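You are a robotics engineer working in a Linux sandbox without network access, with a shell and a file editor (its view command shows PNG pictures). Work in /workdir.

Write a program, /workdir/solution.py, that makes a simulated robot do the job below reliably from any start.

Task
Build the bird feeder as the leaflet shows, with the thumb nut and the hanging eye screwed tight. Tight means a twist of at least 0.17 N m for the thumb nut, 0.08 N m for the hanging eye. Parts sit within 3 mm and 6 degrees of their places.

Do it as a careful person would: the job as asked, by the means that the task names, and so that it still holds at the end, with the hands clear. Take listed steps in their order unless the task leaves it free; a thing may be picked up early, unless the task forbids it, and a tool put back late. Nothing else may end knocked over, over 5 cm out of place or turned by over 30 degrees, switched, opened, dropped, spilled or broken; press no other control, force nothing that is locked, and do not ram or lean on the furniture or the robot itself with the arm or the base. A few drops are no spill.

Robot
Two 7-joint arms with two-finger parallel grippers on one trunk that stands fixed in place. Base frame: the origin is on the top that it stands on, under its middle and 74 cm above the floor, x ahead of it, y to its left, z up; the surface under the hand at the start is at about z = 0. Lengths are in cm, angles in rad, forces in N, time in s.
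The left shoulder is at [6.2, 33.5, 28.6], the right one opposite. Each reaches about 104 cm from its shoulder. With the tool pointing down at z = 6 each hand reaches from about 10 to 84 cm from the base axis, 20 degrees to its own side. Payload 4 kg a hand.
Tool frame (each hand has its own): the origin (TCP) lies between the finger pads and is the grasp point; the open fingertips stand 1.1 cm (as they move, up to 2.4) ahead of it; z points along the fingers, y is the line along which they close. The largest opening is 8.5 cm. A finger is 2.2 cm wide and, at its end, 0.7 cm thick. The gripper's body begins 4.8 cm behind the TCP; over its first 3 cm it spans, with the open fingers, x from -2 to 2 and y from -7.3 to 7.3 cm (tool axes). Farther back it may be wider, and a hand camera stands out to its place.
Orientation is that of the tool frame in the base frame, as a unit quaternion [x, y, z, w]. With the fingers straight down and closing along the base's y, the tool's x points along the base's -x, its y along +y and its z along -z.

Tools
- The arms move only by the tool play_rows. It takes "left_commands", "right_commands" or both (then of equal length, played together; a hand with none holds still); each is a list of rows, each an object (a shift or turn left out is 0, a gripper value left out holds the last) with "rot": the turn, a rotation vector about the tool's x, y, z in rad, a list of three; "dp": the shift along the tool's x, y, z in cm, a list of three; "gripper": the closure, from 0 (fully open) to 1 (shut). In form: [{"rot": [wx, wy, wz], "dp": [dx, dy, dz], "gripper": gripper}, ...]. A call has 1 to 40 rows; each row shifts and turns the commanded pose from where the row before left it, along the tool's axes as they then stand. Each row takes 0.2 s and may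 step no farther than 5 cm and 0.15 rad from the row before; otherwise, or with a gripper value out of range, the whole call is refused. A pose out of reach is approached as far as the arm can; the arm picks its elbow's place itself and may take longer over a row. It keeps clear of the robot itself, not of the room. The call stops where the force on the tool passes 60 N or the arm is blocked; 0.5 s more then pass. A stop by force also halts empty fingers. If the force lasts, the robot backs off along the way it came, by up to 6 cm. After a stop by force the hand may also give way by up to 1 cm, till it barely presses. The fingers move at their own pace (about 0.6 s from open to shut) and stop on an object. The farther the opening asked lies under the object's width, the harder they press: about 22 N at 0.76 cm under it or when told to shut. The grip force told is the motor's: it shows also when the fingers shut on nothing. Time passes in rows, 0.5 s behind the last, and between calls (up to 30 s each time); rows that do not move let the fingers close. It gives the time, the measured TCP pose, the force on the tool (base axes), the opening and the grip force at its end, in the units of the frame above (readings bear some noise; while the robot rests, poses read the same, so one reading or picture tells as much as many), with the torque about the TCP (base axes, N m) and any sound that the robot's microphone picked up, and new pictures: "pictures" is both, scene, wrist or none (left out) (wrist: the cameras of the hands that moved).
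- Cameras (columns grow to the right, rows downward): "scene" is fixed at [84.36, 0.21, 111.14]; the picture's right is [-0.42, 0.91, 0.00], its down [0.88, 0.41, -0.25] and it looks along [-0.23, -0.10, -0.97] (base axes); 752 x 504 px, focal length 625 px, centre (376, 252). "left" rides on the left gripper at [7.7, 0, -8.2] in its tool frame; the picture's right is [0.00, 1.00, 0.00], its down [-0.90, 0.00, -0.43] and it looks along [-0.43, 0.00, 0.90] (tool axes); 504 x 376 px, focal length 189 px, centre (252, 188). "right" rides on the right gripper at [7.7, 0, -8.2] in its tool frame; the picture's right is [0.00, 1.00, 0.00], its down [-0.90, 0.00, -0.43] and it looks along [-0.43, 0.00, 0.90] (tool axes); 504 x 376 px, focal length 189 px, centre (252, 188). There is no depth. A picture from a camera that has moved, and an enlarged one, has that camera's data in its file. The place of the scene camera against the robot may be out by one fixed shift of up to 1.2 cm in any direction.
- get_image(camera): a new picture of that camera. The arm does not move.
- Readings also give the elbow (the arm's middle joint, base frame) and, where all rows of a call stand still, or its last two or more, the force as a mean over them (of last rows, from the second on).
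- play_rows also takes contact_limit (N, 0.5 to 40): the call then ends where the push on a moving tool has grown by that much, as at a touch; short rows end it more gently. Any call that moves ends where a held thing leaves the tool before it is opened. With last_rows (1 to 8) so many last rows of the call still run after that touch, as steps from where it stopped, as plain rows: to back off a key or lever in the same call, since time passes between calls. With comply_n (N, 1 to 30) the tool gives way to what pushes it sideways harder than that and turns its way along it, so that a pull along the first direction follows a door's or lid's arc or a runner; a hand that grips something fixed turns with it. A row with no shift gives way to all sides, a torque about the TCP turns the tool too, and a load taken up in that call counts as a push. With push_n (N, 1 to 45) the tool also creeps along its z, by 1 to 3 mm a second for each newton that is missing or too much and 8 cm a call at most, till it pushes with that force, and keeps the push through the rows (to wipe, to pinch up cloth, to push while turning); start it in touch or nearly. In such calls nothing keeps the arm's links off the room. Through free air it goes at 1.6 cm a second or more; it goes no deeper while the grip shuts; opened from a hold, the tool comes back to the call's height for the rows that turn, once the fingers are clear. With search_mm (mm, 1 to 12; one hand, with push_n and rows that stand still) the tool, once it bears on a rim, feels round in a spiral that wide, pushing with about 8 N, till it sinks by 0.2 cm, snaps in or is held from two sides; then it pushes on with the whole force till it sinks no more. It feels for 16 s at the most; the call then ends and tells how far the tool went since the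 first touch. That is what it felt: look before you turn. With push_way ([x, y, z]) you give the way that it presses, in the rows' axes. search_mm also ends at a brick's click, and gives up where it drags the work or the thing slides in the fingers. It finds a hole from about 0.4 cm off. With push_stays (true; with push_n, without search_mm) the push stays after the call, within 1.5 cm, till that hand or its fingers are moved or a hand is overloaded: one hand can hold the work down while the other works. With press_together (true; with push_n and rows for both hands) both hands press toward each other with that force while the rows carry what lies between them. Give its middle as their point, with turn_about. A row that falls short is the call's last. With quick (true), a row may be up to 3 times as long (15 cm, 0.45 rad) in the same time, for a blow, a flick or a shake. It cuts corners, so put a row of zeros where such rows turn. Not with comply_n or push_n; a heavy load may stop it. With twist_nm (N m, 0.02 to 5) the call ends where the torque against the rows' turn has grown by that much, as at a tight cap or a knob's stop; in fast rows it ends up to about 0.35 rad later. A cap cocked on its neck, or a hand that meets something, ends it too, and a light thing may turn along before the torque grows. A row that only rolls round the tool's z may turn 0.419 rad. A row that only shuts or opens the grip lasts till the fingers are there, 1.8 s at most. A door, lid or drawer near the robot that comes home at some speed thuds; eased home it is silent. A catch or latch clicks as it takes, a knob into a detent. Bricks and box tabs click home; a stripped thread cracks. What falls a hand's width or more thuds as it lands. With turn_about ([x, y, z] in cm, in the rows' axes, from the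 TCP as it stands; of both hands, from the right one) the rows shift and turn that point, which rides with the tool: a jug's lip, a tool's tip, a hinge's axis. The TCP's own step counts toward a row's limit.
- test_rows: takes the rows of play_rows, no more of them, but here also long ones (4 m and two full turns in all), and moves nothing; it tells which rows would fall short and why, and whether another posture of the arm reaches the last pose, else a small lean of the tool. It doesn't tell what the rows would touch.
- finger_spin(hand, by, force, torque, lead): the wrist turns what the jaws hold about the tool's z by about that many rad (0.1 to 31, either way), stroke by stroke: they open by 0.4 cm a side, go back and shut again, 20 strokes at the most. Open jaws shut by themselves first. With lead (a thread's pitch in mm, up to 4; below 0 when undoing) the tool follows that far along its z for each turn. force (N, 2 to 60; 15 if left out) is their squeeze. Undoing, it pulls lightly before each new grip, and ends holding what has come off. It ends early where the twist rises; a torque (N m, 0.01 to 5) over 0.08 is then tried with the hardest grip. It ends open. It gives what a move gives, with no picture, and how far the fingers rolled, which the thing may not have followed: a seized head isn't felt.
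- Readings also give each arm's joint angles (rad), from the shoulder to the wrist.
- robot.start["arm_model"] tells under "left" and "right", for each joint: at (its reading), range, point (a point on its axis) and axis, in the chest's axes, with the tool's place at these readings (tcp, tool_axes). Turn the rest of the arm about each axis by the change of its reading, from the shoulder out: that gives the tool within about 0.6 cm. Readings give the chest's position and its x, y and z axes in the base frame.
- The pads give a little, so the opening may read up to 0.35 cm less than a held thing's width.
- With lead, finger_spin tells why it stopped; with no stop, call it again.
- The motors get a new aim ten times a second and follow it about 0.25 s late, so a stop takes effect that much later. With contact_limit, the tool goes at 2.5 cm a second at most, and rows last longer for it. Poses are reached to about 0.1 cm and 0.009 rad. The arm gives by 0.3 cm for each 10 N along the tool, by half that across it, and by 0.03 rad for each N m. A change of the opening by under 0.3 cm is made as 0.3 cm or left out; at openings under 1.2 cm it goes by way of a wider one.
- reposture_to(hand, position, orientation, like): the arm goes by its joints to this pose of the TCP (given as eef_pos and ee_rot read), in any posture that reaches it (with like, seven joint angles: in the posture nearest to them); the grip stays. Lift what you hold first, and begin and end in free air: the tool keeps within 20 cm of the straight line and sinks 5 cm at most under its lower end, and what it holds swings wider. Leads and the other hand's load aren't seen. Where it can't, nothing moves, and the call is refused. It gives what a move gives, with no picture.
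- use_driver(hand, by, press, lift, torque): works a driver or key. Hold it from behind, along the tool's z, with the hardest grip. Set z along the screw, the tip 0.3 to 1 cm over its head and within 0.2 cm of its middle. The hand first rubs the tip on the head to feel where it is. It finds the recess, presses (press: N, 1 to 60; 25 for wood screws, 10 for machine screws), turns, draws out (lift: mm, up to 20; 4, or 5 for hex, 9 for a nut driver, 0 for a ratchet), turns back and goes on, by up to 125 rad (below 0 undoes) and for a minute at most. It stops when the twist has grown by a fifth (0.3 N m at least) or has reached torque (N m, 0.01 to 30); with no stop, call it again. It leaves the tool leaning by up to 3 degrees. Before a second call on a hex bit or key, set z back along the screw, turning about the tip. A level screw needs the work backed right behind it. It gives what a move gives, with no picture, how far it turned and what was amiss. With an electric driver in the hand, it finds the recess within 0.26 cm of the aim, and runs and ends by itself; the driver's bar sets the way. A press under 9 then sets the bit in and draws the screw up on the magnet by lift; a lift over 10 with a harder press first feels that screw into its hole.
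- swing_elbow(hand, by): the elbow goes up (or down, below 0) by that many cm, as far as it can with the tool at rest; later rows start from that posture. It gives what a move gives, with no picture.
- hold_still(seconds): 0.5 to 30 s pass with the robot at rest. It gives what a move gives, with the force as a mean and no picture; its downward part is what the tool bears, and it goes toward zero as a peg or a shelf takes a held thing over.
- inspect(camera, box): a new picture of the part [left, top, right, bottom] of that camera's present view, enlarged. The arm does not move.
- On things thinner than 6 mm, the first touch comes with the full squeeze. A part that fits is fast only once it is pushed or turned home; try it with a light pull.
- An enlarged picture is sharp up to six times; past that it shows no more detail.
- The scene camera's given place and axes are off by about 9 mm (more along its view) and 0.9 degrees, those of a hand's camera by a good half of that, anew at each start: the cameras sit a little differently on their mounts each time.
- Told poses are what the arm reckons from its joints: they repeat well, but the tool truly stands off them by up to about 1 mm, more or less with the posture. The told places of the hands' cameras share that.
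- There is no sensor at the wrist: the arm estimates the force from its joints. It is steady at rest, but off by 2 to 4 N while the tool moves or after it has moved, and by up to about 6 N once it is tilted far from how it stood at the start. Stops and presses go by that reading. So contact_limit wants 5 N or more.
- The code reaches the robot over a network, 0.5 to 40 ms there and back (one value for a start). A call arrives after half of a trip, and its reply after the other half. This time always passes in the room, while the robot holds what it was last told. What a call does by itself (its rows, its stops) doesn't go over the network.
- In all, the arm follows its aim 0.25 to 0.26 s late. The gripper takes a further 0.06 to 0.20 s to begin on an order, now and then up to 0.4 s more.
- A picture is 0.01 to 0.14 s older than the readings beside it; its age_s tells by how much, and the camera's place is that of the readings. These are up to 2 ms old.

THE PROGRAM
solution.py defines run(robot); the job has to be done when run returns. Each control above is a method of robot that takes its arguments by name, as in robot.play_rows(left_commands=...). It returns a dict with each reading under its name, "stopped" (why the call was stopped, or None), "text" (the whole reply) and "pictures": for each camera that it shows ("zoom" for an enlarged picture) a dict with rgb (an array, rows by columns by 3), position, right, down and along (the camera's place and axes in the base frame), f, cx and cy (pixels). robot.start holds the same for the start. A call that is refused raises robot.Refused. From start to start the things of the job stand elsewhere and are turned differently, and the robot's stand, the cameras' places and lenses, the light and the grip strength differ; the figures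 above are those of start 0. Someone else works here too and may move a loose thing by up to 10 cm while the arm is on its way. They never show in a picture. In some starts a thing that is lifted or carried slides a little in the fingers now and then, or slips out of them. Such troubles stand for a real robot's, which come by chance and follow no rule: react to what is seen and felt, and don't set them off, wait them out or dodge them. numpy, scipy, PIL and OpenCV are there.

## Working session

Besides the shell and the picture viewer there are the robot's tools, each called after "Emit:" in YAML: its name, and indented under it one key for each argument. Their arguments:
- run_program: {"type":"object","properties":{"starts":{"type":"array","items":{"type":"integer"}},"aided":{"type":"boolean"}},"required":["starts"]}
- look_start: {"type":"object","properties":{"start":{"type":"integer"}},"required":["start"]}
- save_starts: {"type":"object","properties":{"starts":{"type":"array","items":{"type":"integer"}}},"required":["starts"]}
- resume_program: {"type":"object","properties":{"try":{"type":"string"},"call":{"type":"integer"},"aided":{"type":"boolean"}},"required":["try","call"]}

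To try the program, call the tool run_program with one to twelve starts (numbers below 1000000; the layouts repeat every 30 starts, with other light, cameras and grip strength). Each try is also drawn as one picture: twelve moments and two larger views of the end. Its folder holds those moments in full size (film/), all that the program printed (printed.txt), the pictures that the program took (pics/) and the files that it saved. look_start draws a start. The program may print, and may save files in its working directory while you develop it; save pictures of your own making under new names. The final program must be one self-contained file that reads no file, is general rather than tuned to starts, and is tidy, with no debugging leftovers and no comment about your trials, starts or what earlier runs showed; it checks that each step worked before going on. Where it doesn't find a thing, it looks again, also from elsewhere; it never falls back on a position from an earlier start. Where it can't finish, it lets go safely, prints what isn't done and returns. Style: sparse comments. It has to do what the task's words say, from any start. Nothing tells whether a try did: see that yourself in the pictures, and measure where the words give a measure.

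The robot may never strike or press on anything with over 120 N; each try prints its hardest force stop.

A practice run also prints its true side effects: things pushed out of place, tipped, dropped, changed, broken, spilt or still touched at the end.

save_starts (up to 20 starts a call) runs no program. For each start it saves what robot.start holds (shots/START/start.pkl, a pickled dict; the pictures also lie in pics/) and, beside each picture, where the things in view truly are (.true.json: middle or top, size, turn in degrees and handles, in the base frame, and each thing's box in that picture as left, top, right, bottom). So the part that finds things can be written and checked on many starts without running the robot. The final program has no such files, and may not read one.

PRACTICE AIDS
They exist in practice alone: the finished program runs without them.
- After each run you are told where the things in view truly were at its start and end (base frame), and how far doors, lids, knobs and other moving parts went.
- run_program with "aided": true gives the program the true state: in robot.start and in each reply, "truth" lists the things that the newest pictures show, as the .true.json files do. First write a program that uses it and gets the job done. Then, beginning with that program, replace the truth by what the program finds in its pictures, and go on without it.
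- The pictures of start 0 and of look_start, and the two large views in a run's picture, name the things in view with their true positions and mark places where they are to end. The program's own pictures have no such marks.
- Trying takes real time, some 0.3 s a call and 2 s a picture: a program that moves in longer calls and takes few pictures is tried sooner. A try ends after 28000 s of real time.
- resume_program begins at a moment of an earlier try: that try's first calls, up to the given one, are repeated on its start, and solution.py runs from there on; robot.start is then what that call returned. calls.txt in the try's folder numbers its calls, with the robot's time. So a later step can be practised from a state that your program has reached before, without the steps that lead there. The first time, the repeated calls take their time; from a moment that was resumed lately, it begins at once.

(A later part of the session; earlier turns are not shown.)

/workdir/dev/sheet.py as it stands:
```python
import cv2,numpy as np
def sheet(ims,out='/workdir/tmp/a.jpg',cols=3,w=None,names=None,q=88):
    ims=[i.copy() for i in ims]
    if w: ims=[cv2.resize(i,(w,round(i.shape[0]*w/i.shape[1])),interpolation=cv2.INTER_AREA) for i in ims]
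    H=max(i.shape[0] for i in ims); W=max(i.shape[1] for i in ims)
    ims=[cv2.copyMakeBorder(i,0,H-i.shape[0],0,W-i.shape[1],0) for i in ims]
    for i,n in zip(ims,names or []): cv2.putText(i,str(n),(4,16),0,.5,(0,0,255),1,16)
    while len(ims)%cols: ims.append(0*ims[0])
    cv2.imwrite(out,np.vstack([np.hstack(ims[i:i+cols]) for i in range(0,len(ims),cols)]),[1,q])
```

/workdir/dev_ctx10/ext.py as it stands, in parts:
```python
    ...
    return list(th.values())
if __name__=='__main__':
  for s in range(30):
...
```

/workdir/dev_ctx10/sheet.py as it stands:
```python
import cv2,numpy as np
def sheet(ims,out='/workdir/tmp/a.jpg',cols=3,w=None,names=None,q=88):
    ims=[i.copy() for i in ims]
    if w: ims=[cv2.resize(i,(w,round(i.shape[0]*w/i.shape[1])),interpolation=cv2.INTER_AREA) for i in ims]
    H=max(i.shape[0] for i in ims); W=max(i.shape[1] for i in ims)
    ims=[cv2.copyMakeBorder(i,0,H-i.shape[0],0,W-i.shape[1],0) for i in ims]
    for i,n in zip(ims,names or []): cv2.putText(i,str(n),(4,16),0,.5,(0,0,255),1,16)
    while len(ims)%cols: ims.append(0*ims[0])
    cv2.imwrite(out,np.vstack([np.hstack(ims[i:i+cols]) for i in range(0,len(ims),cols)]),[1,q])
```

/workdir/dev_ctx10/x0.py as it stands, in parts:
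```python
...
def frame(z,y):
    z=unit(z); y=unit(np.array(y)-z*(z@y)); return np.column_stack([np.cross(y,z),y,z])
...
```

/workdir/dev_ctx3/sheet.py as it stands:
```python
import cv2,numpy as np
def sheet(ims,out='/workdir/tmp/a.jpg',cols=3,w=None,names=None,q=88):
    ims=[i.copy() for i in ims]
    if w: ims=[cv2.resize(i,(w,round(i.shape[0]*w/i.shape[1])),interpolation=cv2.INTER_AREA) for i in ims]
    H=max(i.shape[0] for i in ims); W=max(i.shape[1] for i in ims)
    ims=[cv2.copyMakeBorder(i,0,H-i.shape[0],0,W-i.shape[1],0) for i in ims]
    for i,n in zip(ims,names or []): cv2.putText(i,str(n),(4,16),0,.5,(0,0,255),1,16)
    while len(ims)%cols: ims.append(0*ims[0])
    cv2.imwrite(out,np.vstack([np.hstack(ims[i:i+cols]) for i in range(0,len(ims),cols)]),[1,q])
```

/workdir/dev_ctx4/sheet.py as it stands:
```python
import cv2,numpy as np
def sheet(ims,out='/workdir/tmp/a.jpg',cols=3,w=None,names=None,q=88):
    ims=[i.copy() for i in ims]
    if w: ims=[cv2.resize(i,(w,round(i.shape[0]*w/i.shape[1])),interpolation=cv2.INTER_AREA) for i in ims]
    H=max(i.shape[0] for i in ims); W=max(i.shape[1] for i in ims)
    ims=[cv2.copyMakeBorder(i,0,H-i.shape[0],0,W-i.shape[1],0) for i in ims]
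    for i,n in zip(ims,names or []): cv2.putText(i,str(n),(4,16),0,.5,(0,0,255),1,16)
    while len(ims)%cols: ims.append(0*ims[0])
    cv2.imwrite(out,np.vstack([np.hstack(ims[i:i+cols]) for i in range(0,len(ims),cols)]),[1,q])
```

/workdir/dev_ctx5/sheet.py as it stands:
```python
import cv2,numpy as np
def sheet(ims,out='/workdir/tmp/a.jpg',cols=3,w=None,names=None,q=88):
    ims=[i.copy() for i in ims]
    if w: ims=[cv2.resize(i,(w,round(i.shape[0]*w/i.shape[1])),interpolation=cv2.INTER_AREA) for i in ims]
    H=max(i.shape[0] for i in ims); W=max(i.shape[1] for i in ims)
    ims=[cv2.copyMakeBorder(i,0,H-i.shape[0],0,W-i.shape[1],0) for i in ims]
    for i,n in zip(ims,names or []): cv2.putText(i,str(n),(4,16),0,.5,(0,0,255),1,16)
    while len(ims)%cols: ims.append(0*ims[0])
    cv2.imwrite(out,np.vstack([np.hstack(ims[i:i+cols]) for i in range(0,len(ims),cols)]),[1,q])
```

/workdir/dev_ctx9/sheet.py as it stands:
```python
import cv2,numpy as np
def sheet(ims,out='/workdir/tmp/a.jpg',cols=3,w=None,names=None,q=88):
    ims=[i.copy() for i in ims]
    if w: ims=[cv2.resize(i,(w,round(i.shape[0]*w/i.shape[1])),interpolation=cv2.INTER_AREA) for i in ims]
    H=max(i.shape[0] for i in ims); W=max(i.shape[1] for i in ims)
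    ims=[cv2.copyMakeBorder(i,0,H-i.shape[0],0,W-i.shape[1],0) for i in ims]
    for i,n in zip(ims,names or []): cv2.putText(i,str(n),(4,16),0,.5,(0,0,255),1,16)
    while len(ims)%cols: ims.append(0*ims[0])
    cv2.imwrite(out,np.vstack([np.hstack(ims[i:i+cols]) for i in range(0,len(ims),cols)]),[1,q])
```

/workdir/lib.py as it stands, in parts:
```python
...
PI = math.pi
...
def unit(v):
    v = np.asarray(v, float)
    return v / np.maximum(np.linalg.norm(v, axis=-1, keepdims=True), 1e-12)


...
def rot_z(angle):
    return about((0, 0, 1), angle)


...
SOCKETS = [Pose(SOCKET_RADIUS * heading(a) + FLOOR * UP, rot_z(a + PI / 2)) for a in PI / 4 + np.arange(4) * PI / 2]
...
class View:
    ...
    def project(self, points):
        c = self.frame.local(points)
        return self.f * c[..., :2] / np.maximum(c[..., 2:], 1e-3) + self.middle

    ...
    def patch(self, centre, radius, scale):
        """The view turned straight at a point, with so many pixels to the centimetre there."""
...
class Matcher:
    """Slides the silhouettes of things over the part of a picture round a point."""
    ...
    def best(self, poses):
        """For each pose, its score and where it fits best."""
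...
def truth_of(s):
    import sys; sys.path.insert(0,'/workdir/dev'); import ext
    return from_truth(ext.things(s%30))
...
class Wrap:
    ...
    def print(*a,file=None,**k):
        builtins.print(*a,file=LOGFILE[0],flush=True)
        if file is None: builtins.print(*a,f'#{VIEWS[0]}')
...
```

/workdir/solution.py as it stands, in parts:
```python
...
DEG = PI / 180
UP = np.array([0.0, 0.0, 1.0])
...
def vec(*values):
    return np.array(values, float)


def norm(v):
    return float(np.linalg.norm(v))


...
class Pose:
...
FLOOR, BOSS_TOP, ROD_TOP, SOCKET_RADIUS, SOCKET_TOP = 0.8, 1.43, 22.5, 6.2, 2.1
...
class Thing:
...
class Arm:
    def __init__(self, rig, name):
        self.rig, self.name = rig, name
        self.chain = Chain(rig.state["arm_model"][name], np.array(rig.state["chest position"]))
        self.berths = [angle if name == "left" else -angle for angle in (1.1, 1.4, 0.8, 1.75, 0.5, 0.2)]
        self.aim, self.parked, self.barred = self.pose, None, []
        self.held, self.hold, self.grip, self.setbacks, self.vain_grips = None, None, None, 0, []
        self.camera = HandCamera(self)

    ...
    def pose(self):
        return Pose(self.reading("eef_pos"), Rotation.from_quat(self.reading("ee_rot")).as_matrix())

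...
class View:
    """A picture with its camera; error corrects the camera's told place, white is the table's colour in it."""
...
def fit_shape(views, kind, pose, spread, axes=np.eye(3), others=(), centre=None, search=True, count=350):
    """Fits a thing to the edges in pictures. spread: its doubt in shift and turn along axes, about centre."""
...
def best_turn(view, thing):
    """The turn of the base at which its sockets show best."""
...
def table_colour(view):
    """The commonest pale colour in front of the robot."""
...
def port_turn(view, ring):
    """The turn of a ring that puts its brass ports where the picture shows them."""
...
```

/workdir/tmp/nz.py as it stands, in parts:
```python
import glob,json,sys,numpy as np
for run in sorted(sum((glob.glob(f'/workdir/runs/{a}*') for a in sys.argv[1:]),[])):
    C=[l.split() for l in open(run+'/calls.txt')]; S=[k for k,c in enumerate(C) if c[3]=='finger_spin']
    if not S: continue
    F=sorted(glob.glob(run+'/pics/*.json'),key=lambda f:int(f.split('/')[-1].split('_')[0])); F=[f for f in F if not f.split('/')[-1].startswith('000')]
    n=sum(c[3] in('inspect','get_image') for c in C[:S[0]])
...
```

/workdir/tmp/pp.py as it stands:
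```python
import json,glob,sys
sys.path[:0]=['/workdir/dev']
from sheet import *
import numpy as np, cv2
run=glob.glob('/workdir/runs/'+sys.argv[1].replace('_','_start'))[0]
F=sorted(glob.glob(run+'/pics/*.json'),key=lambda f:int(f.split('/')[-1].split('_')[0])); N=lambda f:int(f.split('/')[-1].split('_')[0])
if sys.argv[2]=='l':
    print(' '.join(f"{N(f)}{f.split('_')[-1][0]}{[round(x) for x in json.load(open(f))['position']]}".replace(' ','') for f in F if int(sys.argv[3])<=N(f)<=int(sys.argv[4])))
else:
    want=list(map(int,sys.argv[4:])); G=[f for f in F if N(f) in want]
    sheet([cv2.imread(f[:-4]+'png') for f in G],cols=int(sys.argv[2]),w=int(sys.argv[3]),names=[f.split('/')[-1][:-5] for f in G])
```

View /workdir/tmp/a.jpg

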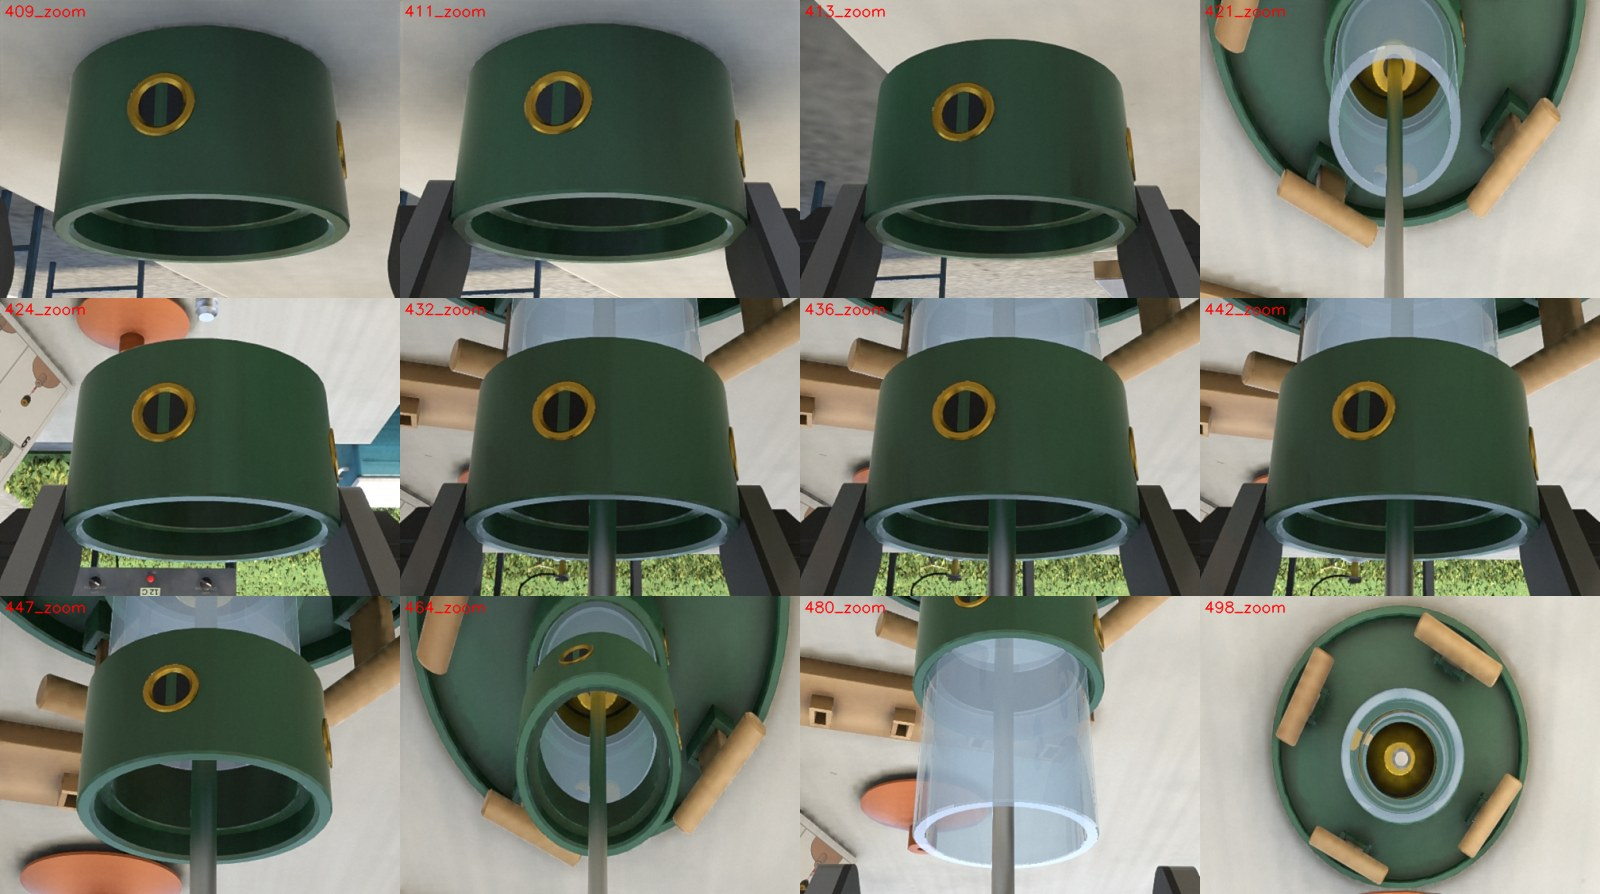

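```bash
cd /workdir && sed -n 1450,1735p solution.py
```

```text
class Camera:
    """Finds things and keeps track of them."""

    def __init__(self, rig, name):
        self.rig, self.name = rig, name
        self.wide = View(rig.state["pictures"][name])
        self.error, self.white, self.calibrated = Pose(), table_colour(self.wide), False

    def picture(self, points, margin):
        if points is None:
            return self.rig.call("get_image", camera=self.name)["pictures"][self.name]
        return self.rig.call("inspect", camera=self.name, box=zoom_box(self.wide, points, margin))["pictures"]["zoom"]

    def close_up(self, kind, pose, margin):
        """The nut is enlarged less, so that its knurl passes for a smooth rim."""
        return self.view(pose @ SKINS[kind], max(margin, 3.0) if kind == "nut" else margin)

    def beside(self, thing):
        """What may hide parts of a thing. A tube in the hand is looked through."""
        rig = self.rig
        clear = [thing] + [arm.held for arm in rig.arms.values() if arm.held and arm.held.kind == "tube"]
        riders = [replace(r, pose=thing.pose @ rig.lost["base"].inverse() @ r.pose) for r in rig.riders if thing.kind == "base"]
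        return riders + [other for other in rig.things if other not in clear and norm(other.centre - thing.centre) < 40]

    def doubt_at(self, point):
        return 0.003 * norm(point - self.wide.frame.p) if self.calibrated else 0.025 * norm(point - self.wide.frame.p)

    def fit_standing(self, thing, doubt, views=None, sink=0.08, lean=None):
        """Fits a thing that rests on a level surface."""
        views = views or [self.close_up(thing.kind, thing.pose, 0.4 + 2 * doubt)]
        lean = lean or (0.003 if thing.level else 0.03)
        spin = 1e-4 if thing.kind in ROUND and thing.level else min(0.25, 0.01 + doubt / BOUNDS[thing.kind][1] / 1.5)
        return fit_shape(views, thing.kind, thing.pose, [doubt, doubt, sink, lean, lean, spin], others=self.beside(thing))

    def guesses(self, view, kind, point, reach):
        """How a thing, or one that looks much like it, may lie round a point: scores and things, the best first."""
        found = []
        for kind in ("cone", "nut") if TINT_OF[kind] == "yellow" else (kind,):
            for score, pose in Matcher(view, kind, point, reach, alike(self.rig.things, kind)).best(rests(kind)):
                found.append((score - 0.05 * (pose.tilt > 0.1 and kind != "eye"), Thing(kind, pose)))
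        return sorted(found, key=lambda entry: -entry[0])

    def refine(self, view, thing):
        """Puts a guessed pose right; tells how well the thing's edges show."""
        loose = {} if self.calibrated else {"sink": 1.0, "lean": 0.015}
        centre = thing.centre
        if thing.kind == "base":
            thing.pose = self.fit_standing(thing, 0.3, [view], **loose).pose
            thing.pose = best_turn(view, thing)
        fit = self.fit_standing(thing, 0.25, [view], **loose)
        skin = fit.pose @ SKINS[thing.kind]
        if not thing.level and fit.support < 0.8 and any(other.distance(skin, 1).min() < 0.5 for other in self.beside(thing)):
            leaning = self.fit_standing(thing, 0.3, [view], 0.3, 0.2)
            fit = leaning if leaning.support > fit.support + 0.1 else fit
        if thing.level:
            middle = fit.pose @ BOUNDS[thing.kind][0]
            fit.pose = fit.pose.shifted(view.on_level(view.project(middle), centre[2]) - middle)
            up = rot_x(PI * (thing.pose.tilt > 1))
            R = rot_z(0 if thing.kind in ROUND else fit.pose.yaw) @ up
            fit.pose = Pose(fit.pose @ BOUNDS[thing.kind][0] - R @ BOUNDS[thing.kind][0], R)
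        thing.pose, thing.doubt = fit.pose if thing.level else standing(thing, fit.pose), self.doubt_at(thing.centre)
        return fit.support * (fit.count > 40)

    def confirm(self, guess):
        """Looks closely at a guess; gives the thing that is there, if any."""
        view, best = self.close_up(guess.kind, guess.pose, 2.5), (1.15, None)
        guesses = self.guesses(view, guess.kind, guess.centre, 1.5)
        for score, rough in guesses[:5]:
            if score < max(0.3, guesses[0][0] - 0.15) or best[0] > score + 0.88:
                break
            for floor in self.rig.floors(rough) if score > 0.4 or rough.level else ():
                there = view.on_level(view.project(rough.centre), rough.centre[2] + floor)
                thing = Thing(rough.kind, rough.pose.shifted(there - rough.centre))
                support = self.refine(view, thing)
                if support < 0.4:
                    break
                merit, thing = (score + support, thing) if self.rig.plausible(thing) else (score + support - 0.15, None)
                if support > 0.6 and merit > best[0]:
                    best = merit, thing
        return best[1]

    def find(self, view, kind, spots, least):
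        """Tries spots, the likeliest first; tells whether anything was found."""
        guesses = [self.guesses(view, kind, point, reach)[0] for point, reach in spots]
        count = len(self.rig.things)
        guesses = [(score, guess) for score, guess in guesses if score > least and on_table(view, guess, self.rig.things)]
        for _, guess in sorted(guesses, key=lambda entry: -entry[0])[:6]:
            thing = kind in self.rig.missing() and self.confirm(guess)
            if thing and thing.kind in self.rig.missing():
                self.rig.add(thing)
        return len(self.rig.things) > count

    def search(self, view, kinds=tuple(COUNTS)):
        """Adds the missing things that a view shows."""
        rig = self.rig
        for kind in kinds:
            tried = []
            while kind in rig.missing() and kind != "leaflet":
                spots = [spot for spot in blobs(view, kind, rig.things) if all(norm(spot[0] - old) > 0.7 for old in tried)]
                tried += [point for point, _ in spots]
                if not self.find(view, kind, spots, 0.42):
                    break
            if kind == "leaflet" and kind in rig.missing():
                pose, score = find_leaflet(view, rig.things)
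                if score > 0.36:
                    rig.add(Thing(kind, pose, 0.5 + self.doubt_at(pose.p)))
        for kind in set(kinds) & set(rig.missing()) - set(FIXTURES):
            points = np.array([holder.pose @ vec(0, y, 3) for holder in rig.of_kind("holder") for y in HOLDER_SOCKETS]).reshape(-1, 3)
            points = points[view.shows(points, 5)]
            self.find(view, kind, [(point, 3.5) for point in points[view.unhidden(points, [])]], 0.27)

    def review(self, view, things):
        """Forgets those things that a view shows to be gone, and puts the others right."""
        for thing in things:
            points = (thing.pose @ SKINS[thing.kind])[::5]
            screens = [other for other in self.beside(thing) if not other.fitted or other.kind == "roof"]
            if np.mean(view.shows(points, 5) & view.unhidden(points, screens)) < 0.7:
                continue
            doubt = max(0.2, thing.doubt, self.doubt_at(thing.centre))
            fit = self.fit_standing(thing, doubt, [view])
            if fit.support < 0.55:
                fit = self.fit_standing(thing, doubt)
            in_sight = fit.count > (120 if thing.kind == "base" else 25)
            if in_sight and (fit.support < 0.42 or norm(fit.pose.p - thing.pose.p) > 0.3 + 2 * doubt):
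                self.rig.forget(thing)
            elif fit.support > 0.6 and self.doubt_at(thing.centre) < thing.doubt:
                self.rig.move(thing, standing(thing, fit.pose), self.doubt_at(thing.centre))


class SceneCamera(Camera):
    def __init__(self, rig):
        super().__init__(rig, "scene")

    def view(self, points=None, margin=0.4):
        """A new picture, enlarged round the points if there are any."""
        balls = [ball for arm in self.rig.arms.values() for ball in arm.screen(True)]
        return View(self.picture(points, margin), self.error, self.white, None, balls)

    def calibrate(self, base):
        """Finds where the camera stands, if it shows the base, whose place the hands have measured."""
        self.white = table_colour(self.view())
        view = self.close_up("base", base.pose, 6.0)
        seen = Matcher(view, "base", base.centre, 6.0, []).best([base.pose])[0][1]
        views = [self.close_up("base", seen, 1.5), self.view(seen @ DISH, 1.5)]
        for doubt in (1.0, 0.3):
            fit = fit_shape(views, "base", seen, doubt * vec(0.5, 0.5, 1.0, 0.015, 0.015, 0.03))
            seen = fit.pose
        if fit.support > 0.5 and fit.count > 200:
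            self.wide.frame = base.pose @ seen.inverse() @ self.wide.told
            self.error, self.calibrated = self.wide.told.inverse() @ self.wide.frame, True


class HandCamera(Camera):
    def __init__(self, arm):
        super().__init__(arm.rig, arm.name)
        self.arm, self.mount = arm, arm.pose.inverse() @ self.wide.told

    def view(self, points=None, margin=0.4):
        """A new picture, enlarged round the points if there are any."""
        arm = self.arm
        self.wide.frame = arm.pose @ self.mount @ self.error
        picture = self.picture(points, margin)
        pads, rest = hand_solids(arm.gap)
        if arm.held:
            arm.held.pose = arm.pose @ arm.hold
        return View(picture, self.error, self.white, (arm.pose, pads + rest[:7]), arm.screen(False) + arm.other.screen(True))

    def fit_held(self, view=None):
        """Fits the thing between the fingers, as near as may be to where it sat before."""
        arm, others, tips = self.arm, self.beside(self.arm.held), vec(0, 0, 1.2)
        view = view or self.close_up(arm.held.kind, arm.pose @ arm.hold, 0.9)

        def fit(slid, turned):
            spread = vec(0.25, 0.06, 0.25, 0.015, 0.08, 0.02) * np.repeat([slid, turned], 3)
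            return fit_shape([view], arm.held.kind, arm.pose @ arm.hold, spread, arm.pose.R, others, arm.pose @ tips, slid > 0.5)

        best, pivot, sight = fit(0.1, 0.1), arm.hold.local(tips), unit(arm.pose @ tips - view.frame.p)
        for doubts in ((1.0, 1.0), (1.0, 0.2), (2.5, 2.5)) if best.support < 0.92 else ():
            loose = fit(*doubts)
            if loose.support > best.support + 0.05 + 0.2 * min(abs((loose.pose @ pivot - best.pose @ pivot) @ sight), 0.5):
                best = loose
        if arm.held.kind == "ring":
            best.pose = best.pose @ port_turn(view, Thing("ring", best.pose))
        return best

    def calibrate(self, thing):
        """Finds how the camera sits on its mount, from views of one thing all round."""
        arm = self.arm
        top = max((thing.pose @ SKINS[thing.kind])[:, 2].max(), 8)
        sightings, seen = [], Thing(thing.kind, thing.pose)

        def look(doubt):
            views = [self.view(seen.pose @ SKINS[seen.kind], 2.5 * doubt)]
            if seen.kind == "base":
                views.insert(0, self.view(seen.pose @ DISH, 2.5 * doubt))
            return views[0], fit_shape(views, seen.kind, seen.pose, [doubt, doubt, 0.5, 0.012, 0.012, 0.05], others=self.beside(thing))

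        def sight():
            if not sightings:
                fit = look(0.7 + thing.doubt)[1]
                seen.pose = fit.pose if fit.support > 0.45 else seen.pose
            view, fit = look(0.7)
            if fit.support < 0.45:
                return
            sightings.append((view.told, view.frame, fit))
            self.error, seen.pose, _ = lens_error_from(sightings, seen.pose) if len(sightings) > 1 else (self.error, fit.pose, 0)

        inward = unit((arm.chain.shoulder - thing.centre) * vec(1, 1, 0))
        spots = [vec(*thing.centre[:2], top + rise) + nearer * inward for rise, nearer in ((5, 0), (10, 0), (10, 6))]
        rolls = ([Leg(Pose(spot, tool_axes(arm.pose.yaw + start + way * k)), arm.gap) for k in (0, 2, 4)]
                 for spot in spots for start in (0, 0.8, -0.8, 1.6, -1.6, 2.4, -2.4, PI) for way in (1, -1))
        roll = next((legs for legs in rolls if len(arm.postures_for(legs)[0]) and arm.way_clear(legs[0].pose, legs)), None)
        if not roll:
            raise Blocked(f"the {arm.name} hand cannot look down on the {thing.kind}")
        arm.travel(roll)
        self.white = table_colour(self.view())
        for leg in roll:
            arm.go([leg.pose])
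            sight()
        for back in (0, 1.2, 2.4):
            yaw = roll[2].pose.yaw - back * np.sign(wrap(roll[1].pose.yaw - roll[0].pose.yaw))
            leg = Leg(Pose(roll[0].pose.p + (2 * UP if top > 10 else -3 * UP) + 2 * heading(yaw), tool_axes(yaw, 30 * DEG)), arm.gap)
            if len(sightings) < 5 and arm.can_follow(arm.q, arm.pose, [leg])[0][0] and arm.way_clear(arm.pose, [leg]):
                arm.go([leg.pose])
                sight()
        groups = (group for n in (5, 4, 3) for group in itertools.combinations(sightings, n))
        results = (lens_error_from(group, seen.pose) for group in groups)
        self.error, seen.pose, misfit = next((result for result in results if result[2] < 1.0), (Pose(), None, None))
        if misfit is None:
            raise Failed(f"the views of the {thing.kind} do not agree")
        self.rig.move(thing, standing(thing, seen.pose))
        self.calibrated = True


def standing(thing, pose):
    """A fitted pose made plain: level at the thing's height if it stands, in its rest if it lies on the table."""
    if thing.level:
        return Pose(vec(*pose.p[:2], thing.pose.p[2]), rot_z(0 if thing.kind in ROUND else pose.yaw - thing.pose.yaw) @ thing.pose.R)
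    if pose.tilt < 0.3:
        return pose
    roll = bearing(pose.R.T @ np.cross(UP, pose.R[:, 2]))
    pose = pose @ Pose(R=rot_z(roll if thing.kind in ROUND else PI * round(roll / PI)))
    centre = pose @ BOUNDS[thing.kind][0]
    lying = (resting(thing.kind, tilt, pose.yaw).shifted(centre * vec(1, 1, 0)) for tilt in RESTS[thing.kind])
    return next((rest for rest in lying if rest.apart(pose, 2) < 0.35), pose)


def levelled(kind, pose):
    """The same for a pose that was found without a guess."""
    thing = Thing(kind, pose)
    if thing.level:
        over = pose.tilt > 1 and kind not in ("ring", "tube")
        upright = resting(kind, 180 * over, pose.yaw * (kind not in ROUND))
        shift = thing.centre - upright @ BOUNDS[kind][0]
        return upright.shifted(shift * vec(1, 1, abs(shift[2]) > 0.3))
    return standing(thing, pose)


def port_turn(view, ring):
    """The turn of a ring that puts its brass ports where the picture shows them."""
    angles, rim = np.arange(0, 360, 2) * DEG, np.arange(12) * PI / 6

    def brass(radius):
        around = angles[:, None] + radius / 2.95 * np.cos(rim)
        points = ring.pose @ np.stack([2.97 * np.cos(around), 2.97 * np.sin(around), 1.6 + radius * np.sin(rim) + 0 * around], -1)
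        facing = ((points - ring.centre) * unit(view.frame.p - points)).sum(-1) > 0.8
        r, g, b = np.moveaxis(view.sample(view.smooth, view.project(points)), -1, 0)
        return (np.clip((r - b) / (r + g + b + 20) * 5 - 0.2, 0, 1) * (r > 0.95 * g) * facing * view.shows(points)).mean(1)

    score = np.maximum(brass(0.5) - 1.5 * brass(0.85), 0).reshape(4, -1).sum(0)
    mean = np.sum(score ** 4 * np.exp(4j * angles[:45]))
    return Pose(R=rot_z(np.angle(mean) / 4 if score.max() > 0.3 else 0))


# ---------------------------------------------------------------- choosing grips

RISE = 7.0
SLANT = 0.65
LEANS = (0, 20, -20, 30, -30, 40, -40, 50, -50, 60, -60)
# Where on the pads a makeshift grip may hold: how far off their middle line, and how far from their tips.
BITES = ((0, 1.2), (0.65, 0.5), (-0.3, 0.5))


@dataclass(eq=False)
class Grip:
    """A way to hold a thing: the tool's pose in the thing's frame. A final one can bring it into its seat."""
```

```bash
cd /workdir && cat > tmp/ry.py <<'E'
import sys,glob,json,cv2,numpy as np
sys.path.insert(0,'/workdir')
from solution import *
def load(f):
    d=json.load(open(f)); d['rgb']=cv2.imread(f[:-4]+'png')[...,::-1]; return d
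def main(name,x,y):
    run=glob.glob('/workdir/runs/'+name.replace('_','_start'))[0]
    N=lambda f:int(f.split('/')[-1].split('_')[0])
    F=sorted(glob.glob(run+'/pics/*.json'),key=N); white=(190,180,165); out=[]
    for k,f in enumerate(F):
        d=json.load(open(f))
        if 'zoom' not in f:
            if 'scene' not in f and N(f)<100: white=table_colour(View(load(f)))
            continue
        p=np.array(d['position'])
        if N(f)<200 or not(34<p[2]<45 and norm(p[:2]-(x,y))<14) or d['f']>1000: continue
        v=View(load(f),None,white)
        b=Thing('base',Pose(vec(x,y,0)))
        b.pose=fit_shape([v],'base',b.pose,[.5,.5,.5,.015,.015,.02]).pose
        b.pose=best_turn(v,b)
        fit=fit_shape([v],'base',b.pose,[.3,.3,.3,.01,.01,.04]); 
        r=[port_turn(v,Thing('ring',fit.pose@Pose(z*UP))).yaw/DEG for z in(FLOOR,8.1)]
        out.append(f"  {N(f)} f{d['f']:.0f} sup {fit.support:.2f} yaw {fit.pose.yaw/DEG%90:.1f} rings {r[0]:.1f} {r[1]:.1f}")
    print(name,'\n'+'\n'.join(out))
if __name__=='__main__': main(sys.argv[1],*map(float,sys.argv[2:4]))
E
(python3 tmp/ry.py 050_547 45 -9.9 > tmp/o1 & python3 tmp/ry.py 050_540 47.5 -17.1 > tmp/o2 & python3 tmp/ry.py 050_548 56 -9.4 > tmp/o3 & python3 tmp/ry.py 050_544 47 20.5 > tmp/o4 & wait); cat tmp/o[1-4]
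```

```text
050_547 
  291 f786 sup 0.65 yaw 58.4 rings 0.0 0.0
  343 f755 sup 0.62 yaw 58.5 rings 0.0 0.0
  376 f661 sup 0.67 yaw 58.6 rings 0.0 0.0
  421 f761 sup 0.61 yaw 58.3 rings 0.0 0.0
  464 f788 sup 0.53 yaw 58.5 rings 0.0 0.0
  498 f755 sup 0.60 yaw 58.6 rings 0.0 0.0
  502 f480 sup 0.17 yaw 89.6 rings 0.0 0.0
  505 f483 sup 0.17 yaw 80.2 rings 0.0 0.0
  513 f639 sup 0.14 yaw 26.2 rings 0.0 0.0
  532 f855 sup 0.24 yaw 30.6 rings 0.0 0.0
  535 f544 sup 0.12 yaw 78.9 rings 0.0 0.0
  571 f773 sup 0.08 yaw 24.9 rings 0.0 0.0
  572 f786 sup 0.08 yaw 24.9 rings 0.0 0.0
  622 f876 sup 0.24 yaw 72.5 rings 0.0 0.0
  625 f906 sup 0.77 yaw 0.0 rings 0.0 0.0
  629 f906 sup 0.39 yaw 90.0 rings 0.0 0.0
  690 f842 sup 0.07 yaw 4.7 rings 0.0 0.0
050_540 
  331 f755 sup 0.66 yaw 47.7 rings 0.0 0.0
  374 f749 sup 0.58 yaw 47.8 rings 0.0 0.0
  409 f630 sup 0.64 yaw 31.2 rings 0.0 0.0
  440 f747 sup 0.55 yaw 47.9 rings 0.0 0.0
  472 f761 sup 0.47 yaw 81.6 rings 0.0 0.0
  506 f906 sup 0.42 yaw 47.4 rings 0.0 0.0
  510 f489 sup 0.14 yaw 17.1 rings 0.0 0.0
  514 f488 sup 0.14 yaw 3.2 rings 0.0 0.0
  521 f656 sup 0.13 yaw 29.0 rings 0.0 0.0
  539 f865 sup 0.20 yaw 64.3 rings 0.0 0.0
  542 f554 sup 0.11 yaw 47.0 rings 0.0 0.0
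  628 f788 sup 0.08 yaw 29.1 rings 0.0 0.0
  629 f793 sup 0.08 yaw 29.1 rings 0.0 0.0
  665 f906 sup 0.23 yaw 67.3 rings 0.0 0.0
  668 f906 sup 0.47 yaw 90.0 rings 0.0 0.0
  673 f906 sup 0.15 yaw 0.0 rings 0.0 0.0
  678 f887 sup 0.45 yaw 0.1 rings 0.0 0.0
  732 f835 sup 0.11 yaw 13.2 rings 0.0 0.0
050_548 
  265 f771 sup 0.73 yaw 82.5 rings 0.0 0.0
  325 f763 sup 0.66 yaw 82.4 rings 0.0 0.0
  363 f651 sup 0.65 yaw 82.6 rings 0.0 0.0
  404 f761 sup 0.61 yaw 82.4 rings 0.0 0.0
  436 f771 sup 0.55 yaw 82.6 rings 0.0 0.0
  468 f737 sup 0.62 yaw 82.4 rings 0.0 0.0
  472 f507 sup 0.31 yaw 88.8 rings 0.0 0.0
  502 f849 sup 0.27 yaw 83.4 rings 0.0 0.0
  505 f538 sup 0.18 yaw 88.8 rings 0.0 0.0
  528 f761 sup 0.08 yaw 17.2 rings 0.0 0.0
  529 f786 sup 0.07 yaw 17.7 rings 0.0 0.0
  612 f865 sup 0.24 yaw 36.8 rings 0.0 0.0
  615 f876 sup 0.82 yaw 90.0 rings 0.0 0.0
  620 f881 sup 0.49 yaw 0.0 rings 0.0 0.0
  689 f825 sup 0.10 yaw 24.1 rings 0.0 0.0
050_544 
  253 f763 sup 0.71 yaw 0.3 rings 0.0 0.0
  300 f749 sup 0.67 yaw 0.3 rings 0.0 0.0
  333 f643 sup 0.63 yaw 0.3 rings 0.0 0.0
  370 f761 sup 0.61 yaw 0.4 rings 0.0 0.0
  403 f771 sup 0.51 yaw 0.3 rings 0.0 0.0
  436 f715 sup 0.62 yaw 0.5 rings 0.0 0.0
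  440 f483 sup 0.29 yaw 23.6 rings 0.0 0.0
  550 f842 sup 0.25 yaw 37.9 rings 0.0 0.0
  554 f514 sup 0.15 yaw 53.0 rings 0.0 0.0
  635 f767 sup 0.10 yaw 36.9 rings 0.0 0.0
  636 f771 sup 0.09 yaw 36.7 rings 0.0 0.0
  745 f873 sup 0.25 yaw 31.2 rings 0.0 0.0
  748 f842 sup 0.91 yaw 0.0 rings 0.0 0.0
  752 f835 sup 0.62 yaw 0.0 rings 0.0 0.0
  808 f816 sup 0.08 yaw 14.7 rings 0.0 0.0
```

```bash
cd /workdir && cat > tmp/ry2.py <<'E'
import sys; sys.path[:0]=['/workdir/tmp','/workdir/dev']
from ry import *
from sheet import sheet
name=sys.argv[1]; x,y,yaw=map(float,sys.argv[2:5]); ims=[];names=[]
run=glob.glob('/workdir/runs/'+name.replace('_','_start'))[0]
for a in sys.argv[5:]:
    n,z=a.split(':'); z=dict(l=FLOOR,u=8.1)[z]
    f=glob.glob(f'{run}/pics/{int(n):03d}_*.json')[0]; v=View(load(f))
    fit=fit_shape([v],'ring',Pose(vec(x,y,z),rot_z(yaw*DEG)),[.3,.3,.3,.02,.02,1e-4])
    t=port_turn(v,Thing('ring',fit.pose)); print(a,round(fit.support,2),fit.pose.p.round(2),'yaw',round((fit.pose@t).yaw/DEG,1))
    im=np.ascontiguousarray(v.rgb[...,::-1]); im=cv2.resize(im,None,fx=2,fy=2,interpolation=cv2.INTER_CUBIC)
    rim=np.arange(24)*PI/12
    for k in range(4):
        ar=k*PI/2+.6/2.95*np.cos(rim); P=fit.pose@np.stack([2.97*np.cos(ar),2.97*np.sin(ar),1.6+.6*np.sin(rim)],-1)
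        if (P.mean(0)-fit.pose@vec(0,0,1.6))@unit(v.frame.p-P.mean(0))>-.5:
            for q in v.project(P): cv2.circle(im,np.rint(2*q+.5).astype(int),2,(255,0,255),-1)
    ims.append(im);names.append(a)
sheet(ims,cols=2,w=760,names=names)
E
python3 tmp/ry2.py 050_547 45 -9.9 58.5 442:u 447:u 464:u 480:u
```

```text
442:u 0.65 [ 45.4  -10.17   8.52] yaw 58.0
447:u 0.77 [ 45.5  -10.28   8.52] yaw 58.4
464:u 0.88 [ 45.52 -10.24   8.37] yaw 57.8
480:u 0.37 [ 45.49 -10.14   8.47] yaw 64.9
```

View /workdir/tmp/a.jpg

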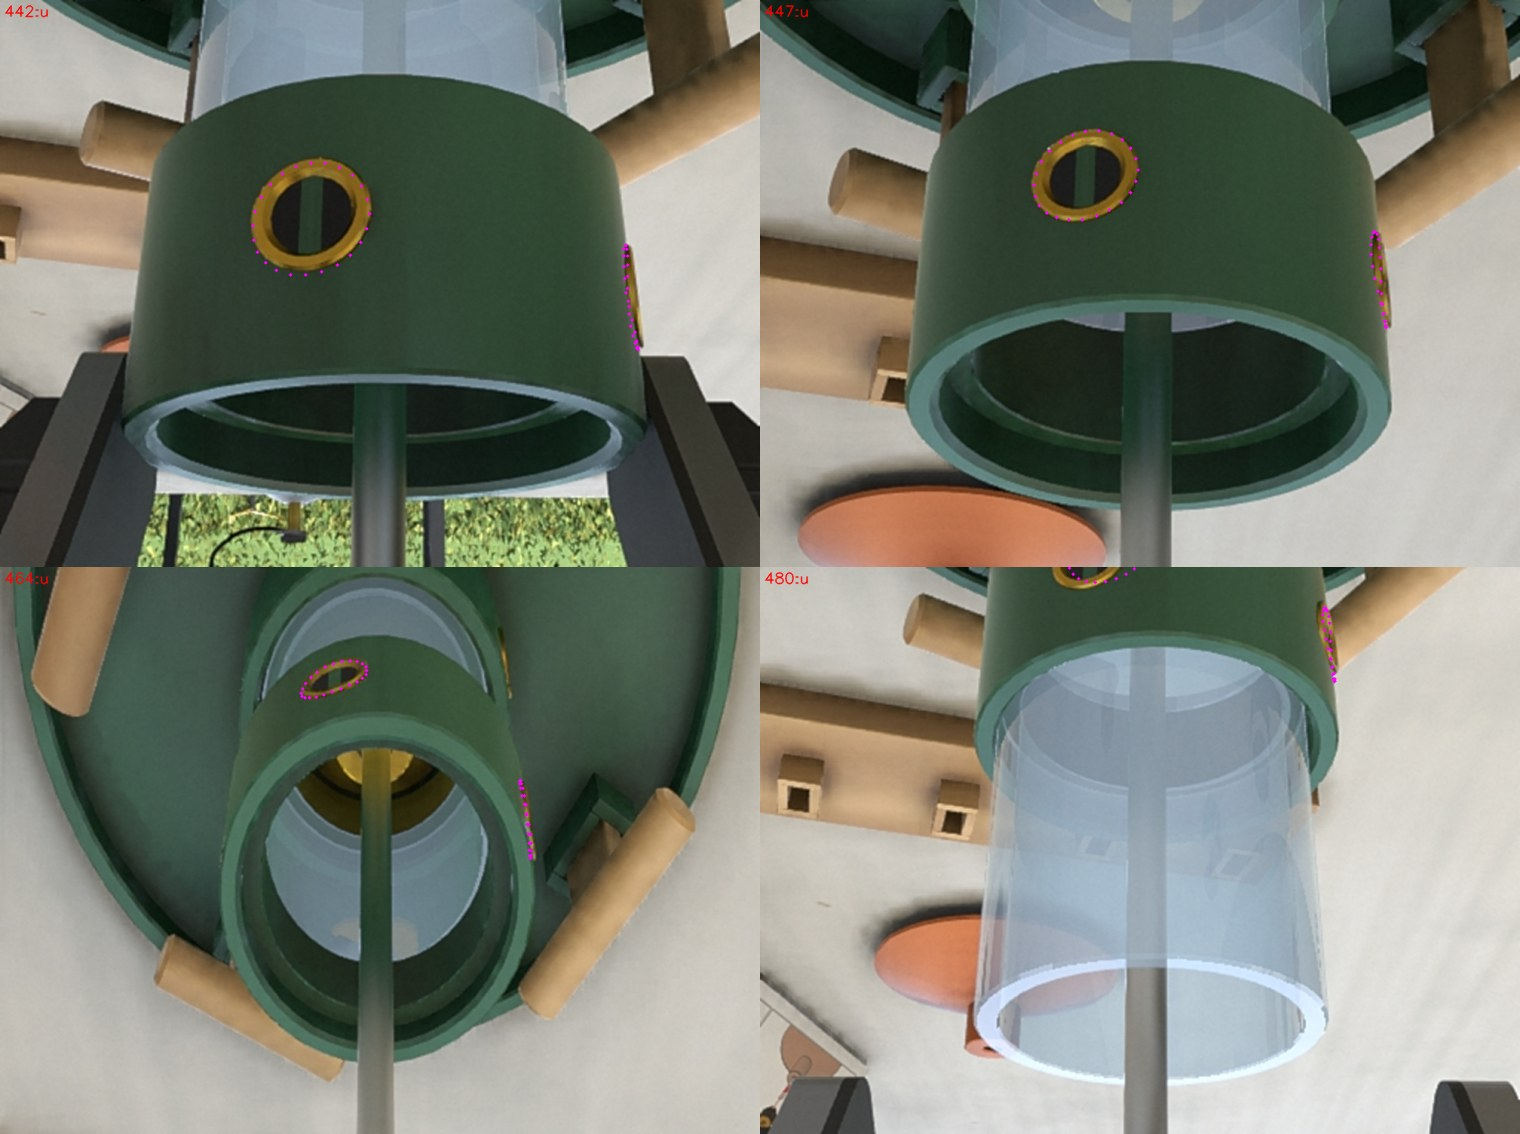

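```bash
cd /workdir && python3 tmp/pp.py 050_547 4 400 513 515 521 532 539 571 574 582 593 622 629 690; awk '{print $1,$2,$4,$5,$6,$7,$8,$9,$10}' runs/050_start547/calls.txt | sed -n '505,545p'
```

```text
505 570.2 play_rows      
506 570.9 play_rows      
507 577.0 play_rows      
508 578.0 play_rows      
509 578.7 play_rows      
510 581.6 play_rows      
511 582.8 play_rows      
512 583.9 play_rows      
513 585.0 play_rows      
514 591.1 play_rows      
515 592.1 play_rows      
516 595.5 play_rows      
517 596.6 play_rows      
518 597.7 play_rows      
519 603.2 play_rows      
520 604.5 play_rows      
521 605.4 play_rows      
522 606.1 play_rows      
523 664.0 finger_spin      
524 664.7 play_rows      
525 715.4 finger_spin      
526 716.1 play_rows      
527 762.2 finger_spin      
528 762.9 play_rows      
529 774.2 finger_spin      
530 775.1 play_rows      
531 776.4 play_rows      
532 776.5 inspect      
533 776.9 inspect      
534 777.0 get_image      
535 777.3 inspect      
536 778.1 test_rows      
537 783.2 play_rows      
538 783.2 test_rows      
539 789.6 play_rows      
540 790.5 play_rows      
541 790.5 get_image      
542 790.8 get_image      
543 791.1 inspect      
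544 791.5 inspect      
545 792.8 play_rows      
```

View /workdir/tmp/a.jpg

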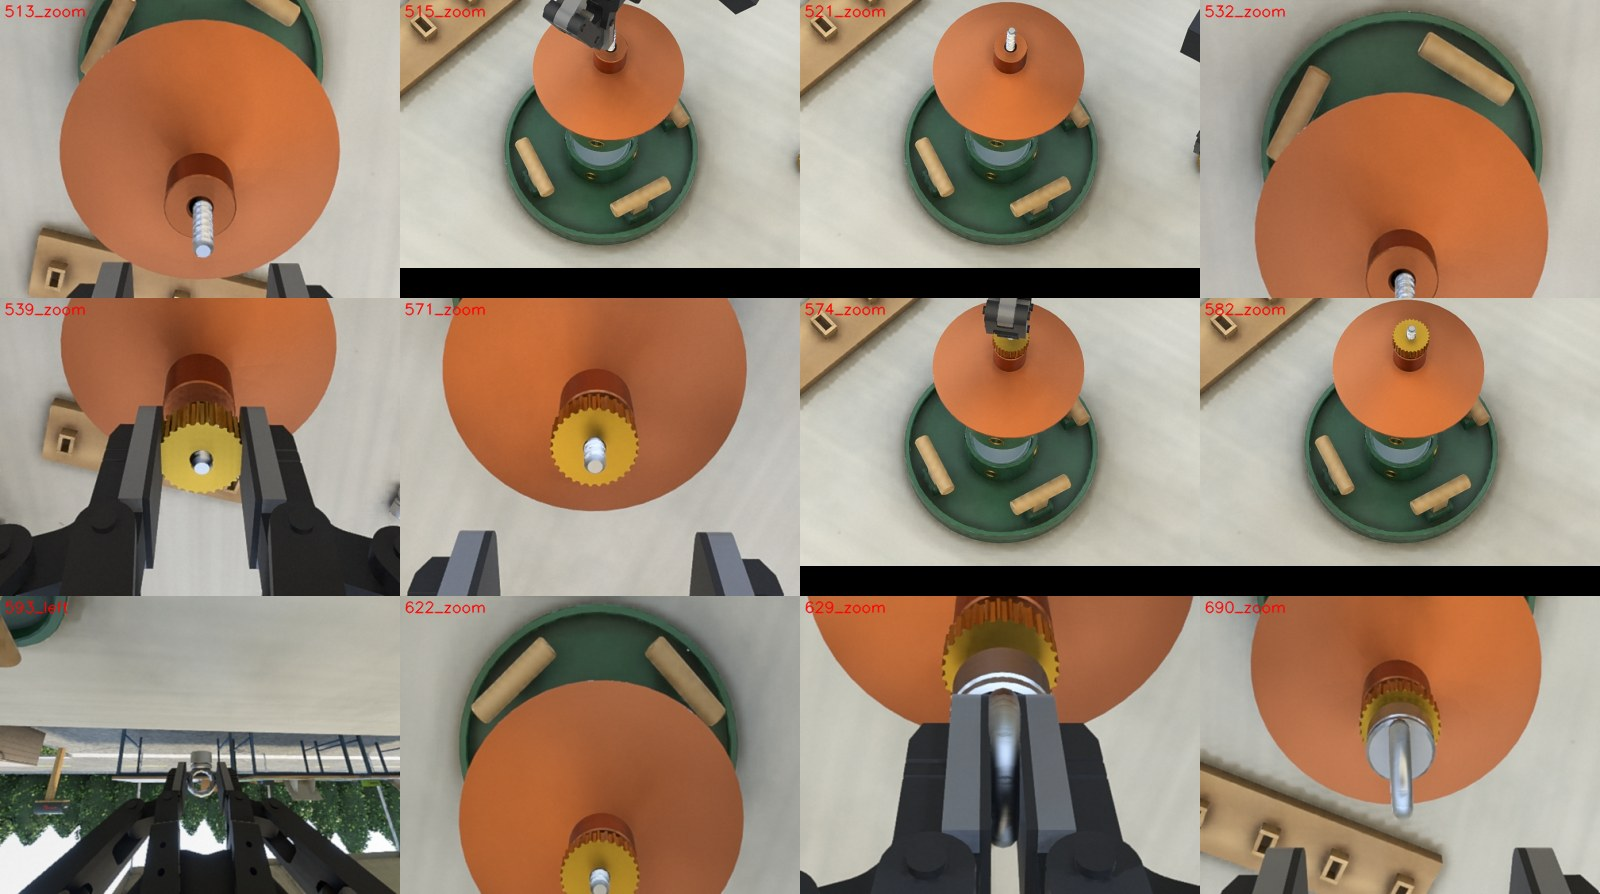

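```bash
cd /workdir && cat > tmp/ry3.py <<'E'
import sys; sys.path[:0]=['/workdir/tmp','/workdir/dev']
from ry import *
from sheet import sheet
ims=[];names=[]
for spec in sys.argv[1:]:
    name,x,y,yaw,*ns=spec.split(','); x,y,yaw=map(float,(x,y,yaw))
    run=glob.glob('/workdir/runs/'+name.replace('_','_start'))[0]
    pose=None
    for n in ns:
        f=glob.glob(f'{run}/pics/{int(n):03d}_*.json')[0]; v=View(load(f))
        if pose is None:
            pose=Pose(vec(x,y,0),rot_z(yaw*DEG)); pose=Matcher(v,'base',Thing('base',pose).centre,6.0,[]).best([pose])[0][1]
            pose=fit_shape([v],'base',pose,[.5,.5,1,.015,.015,.03],others=[Thing('roof',pose@Pose(15.32*UP))]).pose; c=pose@vec(0,0,6)
        fit=fit_shape([v],'base',pose,[.1,.1,.01,.002,.002,.03],others=[Thing('roof',pose@Pose(15.32*UP))]+[Thing('perch',pose@s) for s in SOCKETS])
        print(name,n,round(fit.support,2),round(fit.pose.yaw/DEG,1))
        p=v.patch(c,4.5,44); ims.append(np.ascontiguousarray(p.rgb[...,::-1])); names.append(f'{name} {n}')
sheet(ims,cols=4,names=names)
E
python3 tmp/ry3.py 050_547,45,-9.9,58.5,521,582 050_540,47.5,-17.1,47.5,523,631
```

```text
050_547 521 0.69 59.7
050_547 582 0.71 59.6
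050_540 523 0.72 46.7
050_540 631 0.71 46.7
```

View /workdir/tmp/a.jpg

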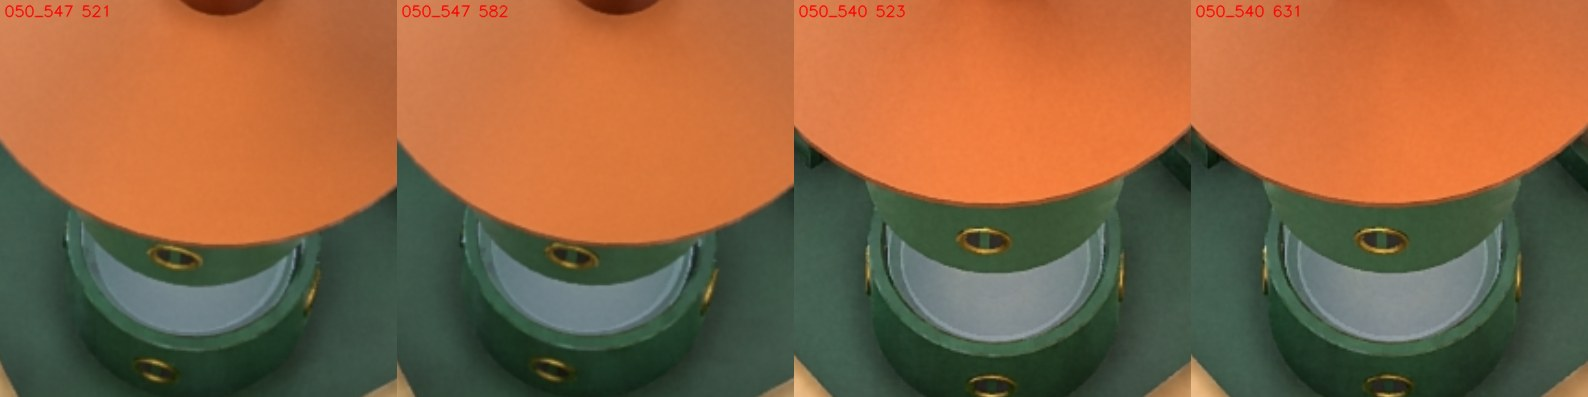

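```bash
cd /workdir && python3 tmp/ry2.py 050_547 45 -9.9 58.5 476:u 480:u; cp tmp/a.jpg tmp/b.jpg; python3 tmp/ry2.py 050_540 47.5 -17.1 47.7 392:l 409:l 421:l 425:l; awk '{printf "%s %s %s | ", $1,$2,$4}' runs/050_start547/calls.txt | tr '|' '\n' | sed -n '428,452p' | tr '\n' '|'
```

```text
476:u 0.31 [ 45.37 -10.14   8.49] yaw 58.4
480:u 0.37 [ 45.49 -10.14   8.47] yaw 64.9
392:l 0.58 [ 47.13 -16.84   1.28] yaw 50.2
409:l 0.11 [ 47.48 -16.78   0.66] yaw 47.7
421:l 0.41 [ 47.22 -16.67   1.24] yaw 47.7
425:l 0.4 [ 47.27 -16.67   1.23] yaw 47.7
 428 489.8 inspect | 429 490.4 test_rows | 430 493.5 play_rows | 431 493.5 inspect | 432 493.5 inspect | 433 496.0 play_rows | 434 496.0 inspect | 435 496.4 inspect | 436 497.9 play_rows | 437 499.1 play_rows | 438 504.0 play_rows | 439 505.1 play_rows | 440 506.2 play_rows | 441 508.2 play_rows | 442 508.2 inspect | 443 509.6 play_rows | 444 510.5 play_rows | 445 511.6 play_rows | 446 511.7 inspect | 447 511.8 get_image | 448 512.8 test_rows | 449 516.9 play_rows | 450 517.9 play_rows | 451 517.9 get_image | 452 517.9 get_image |
```

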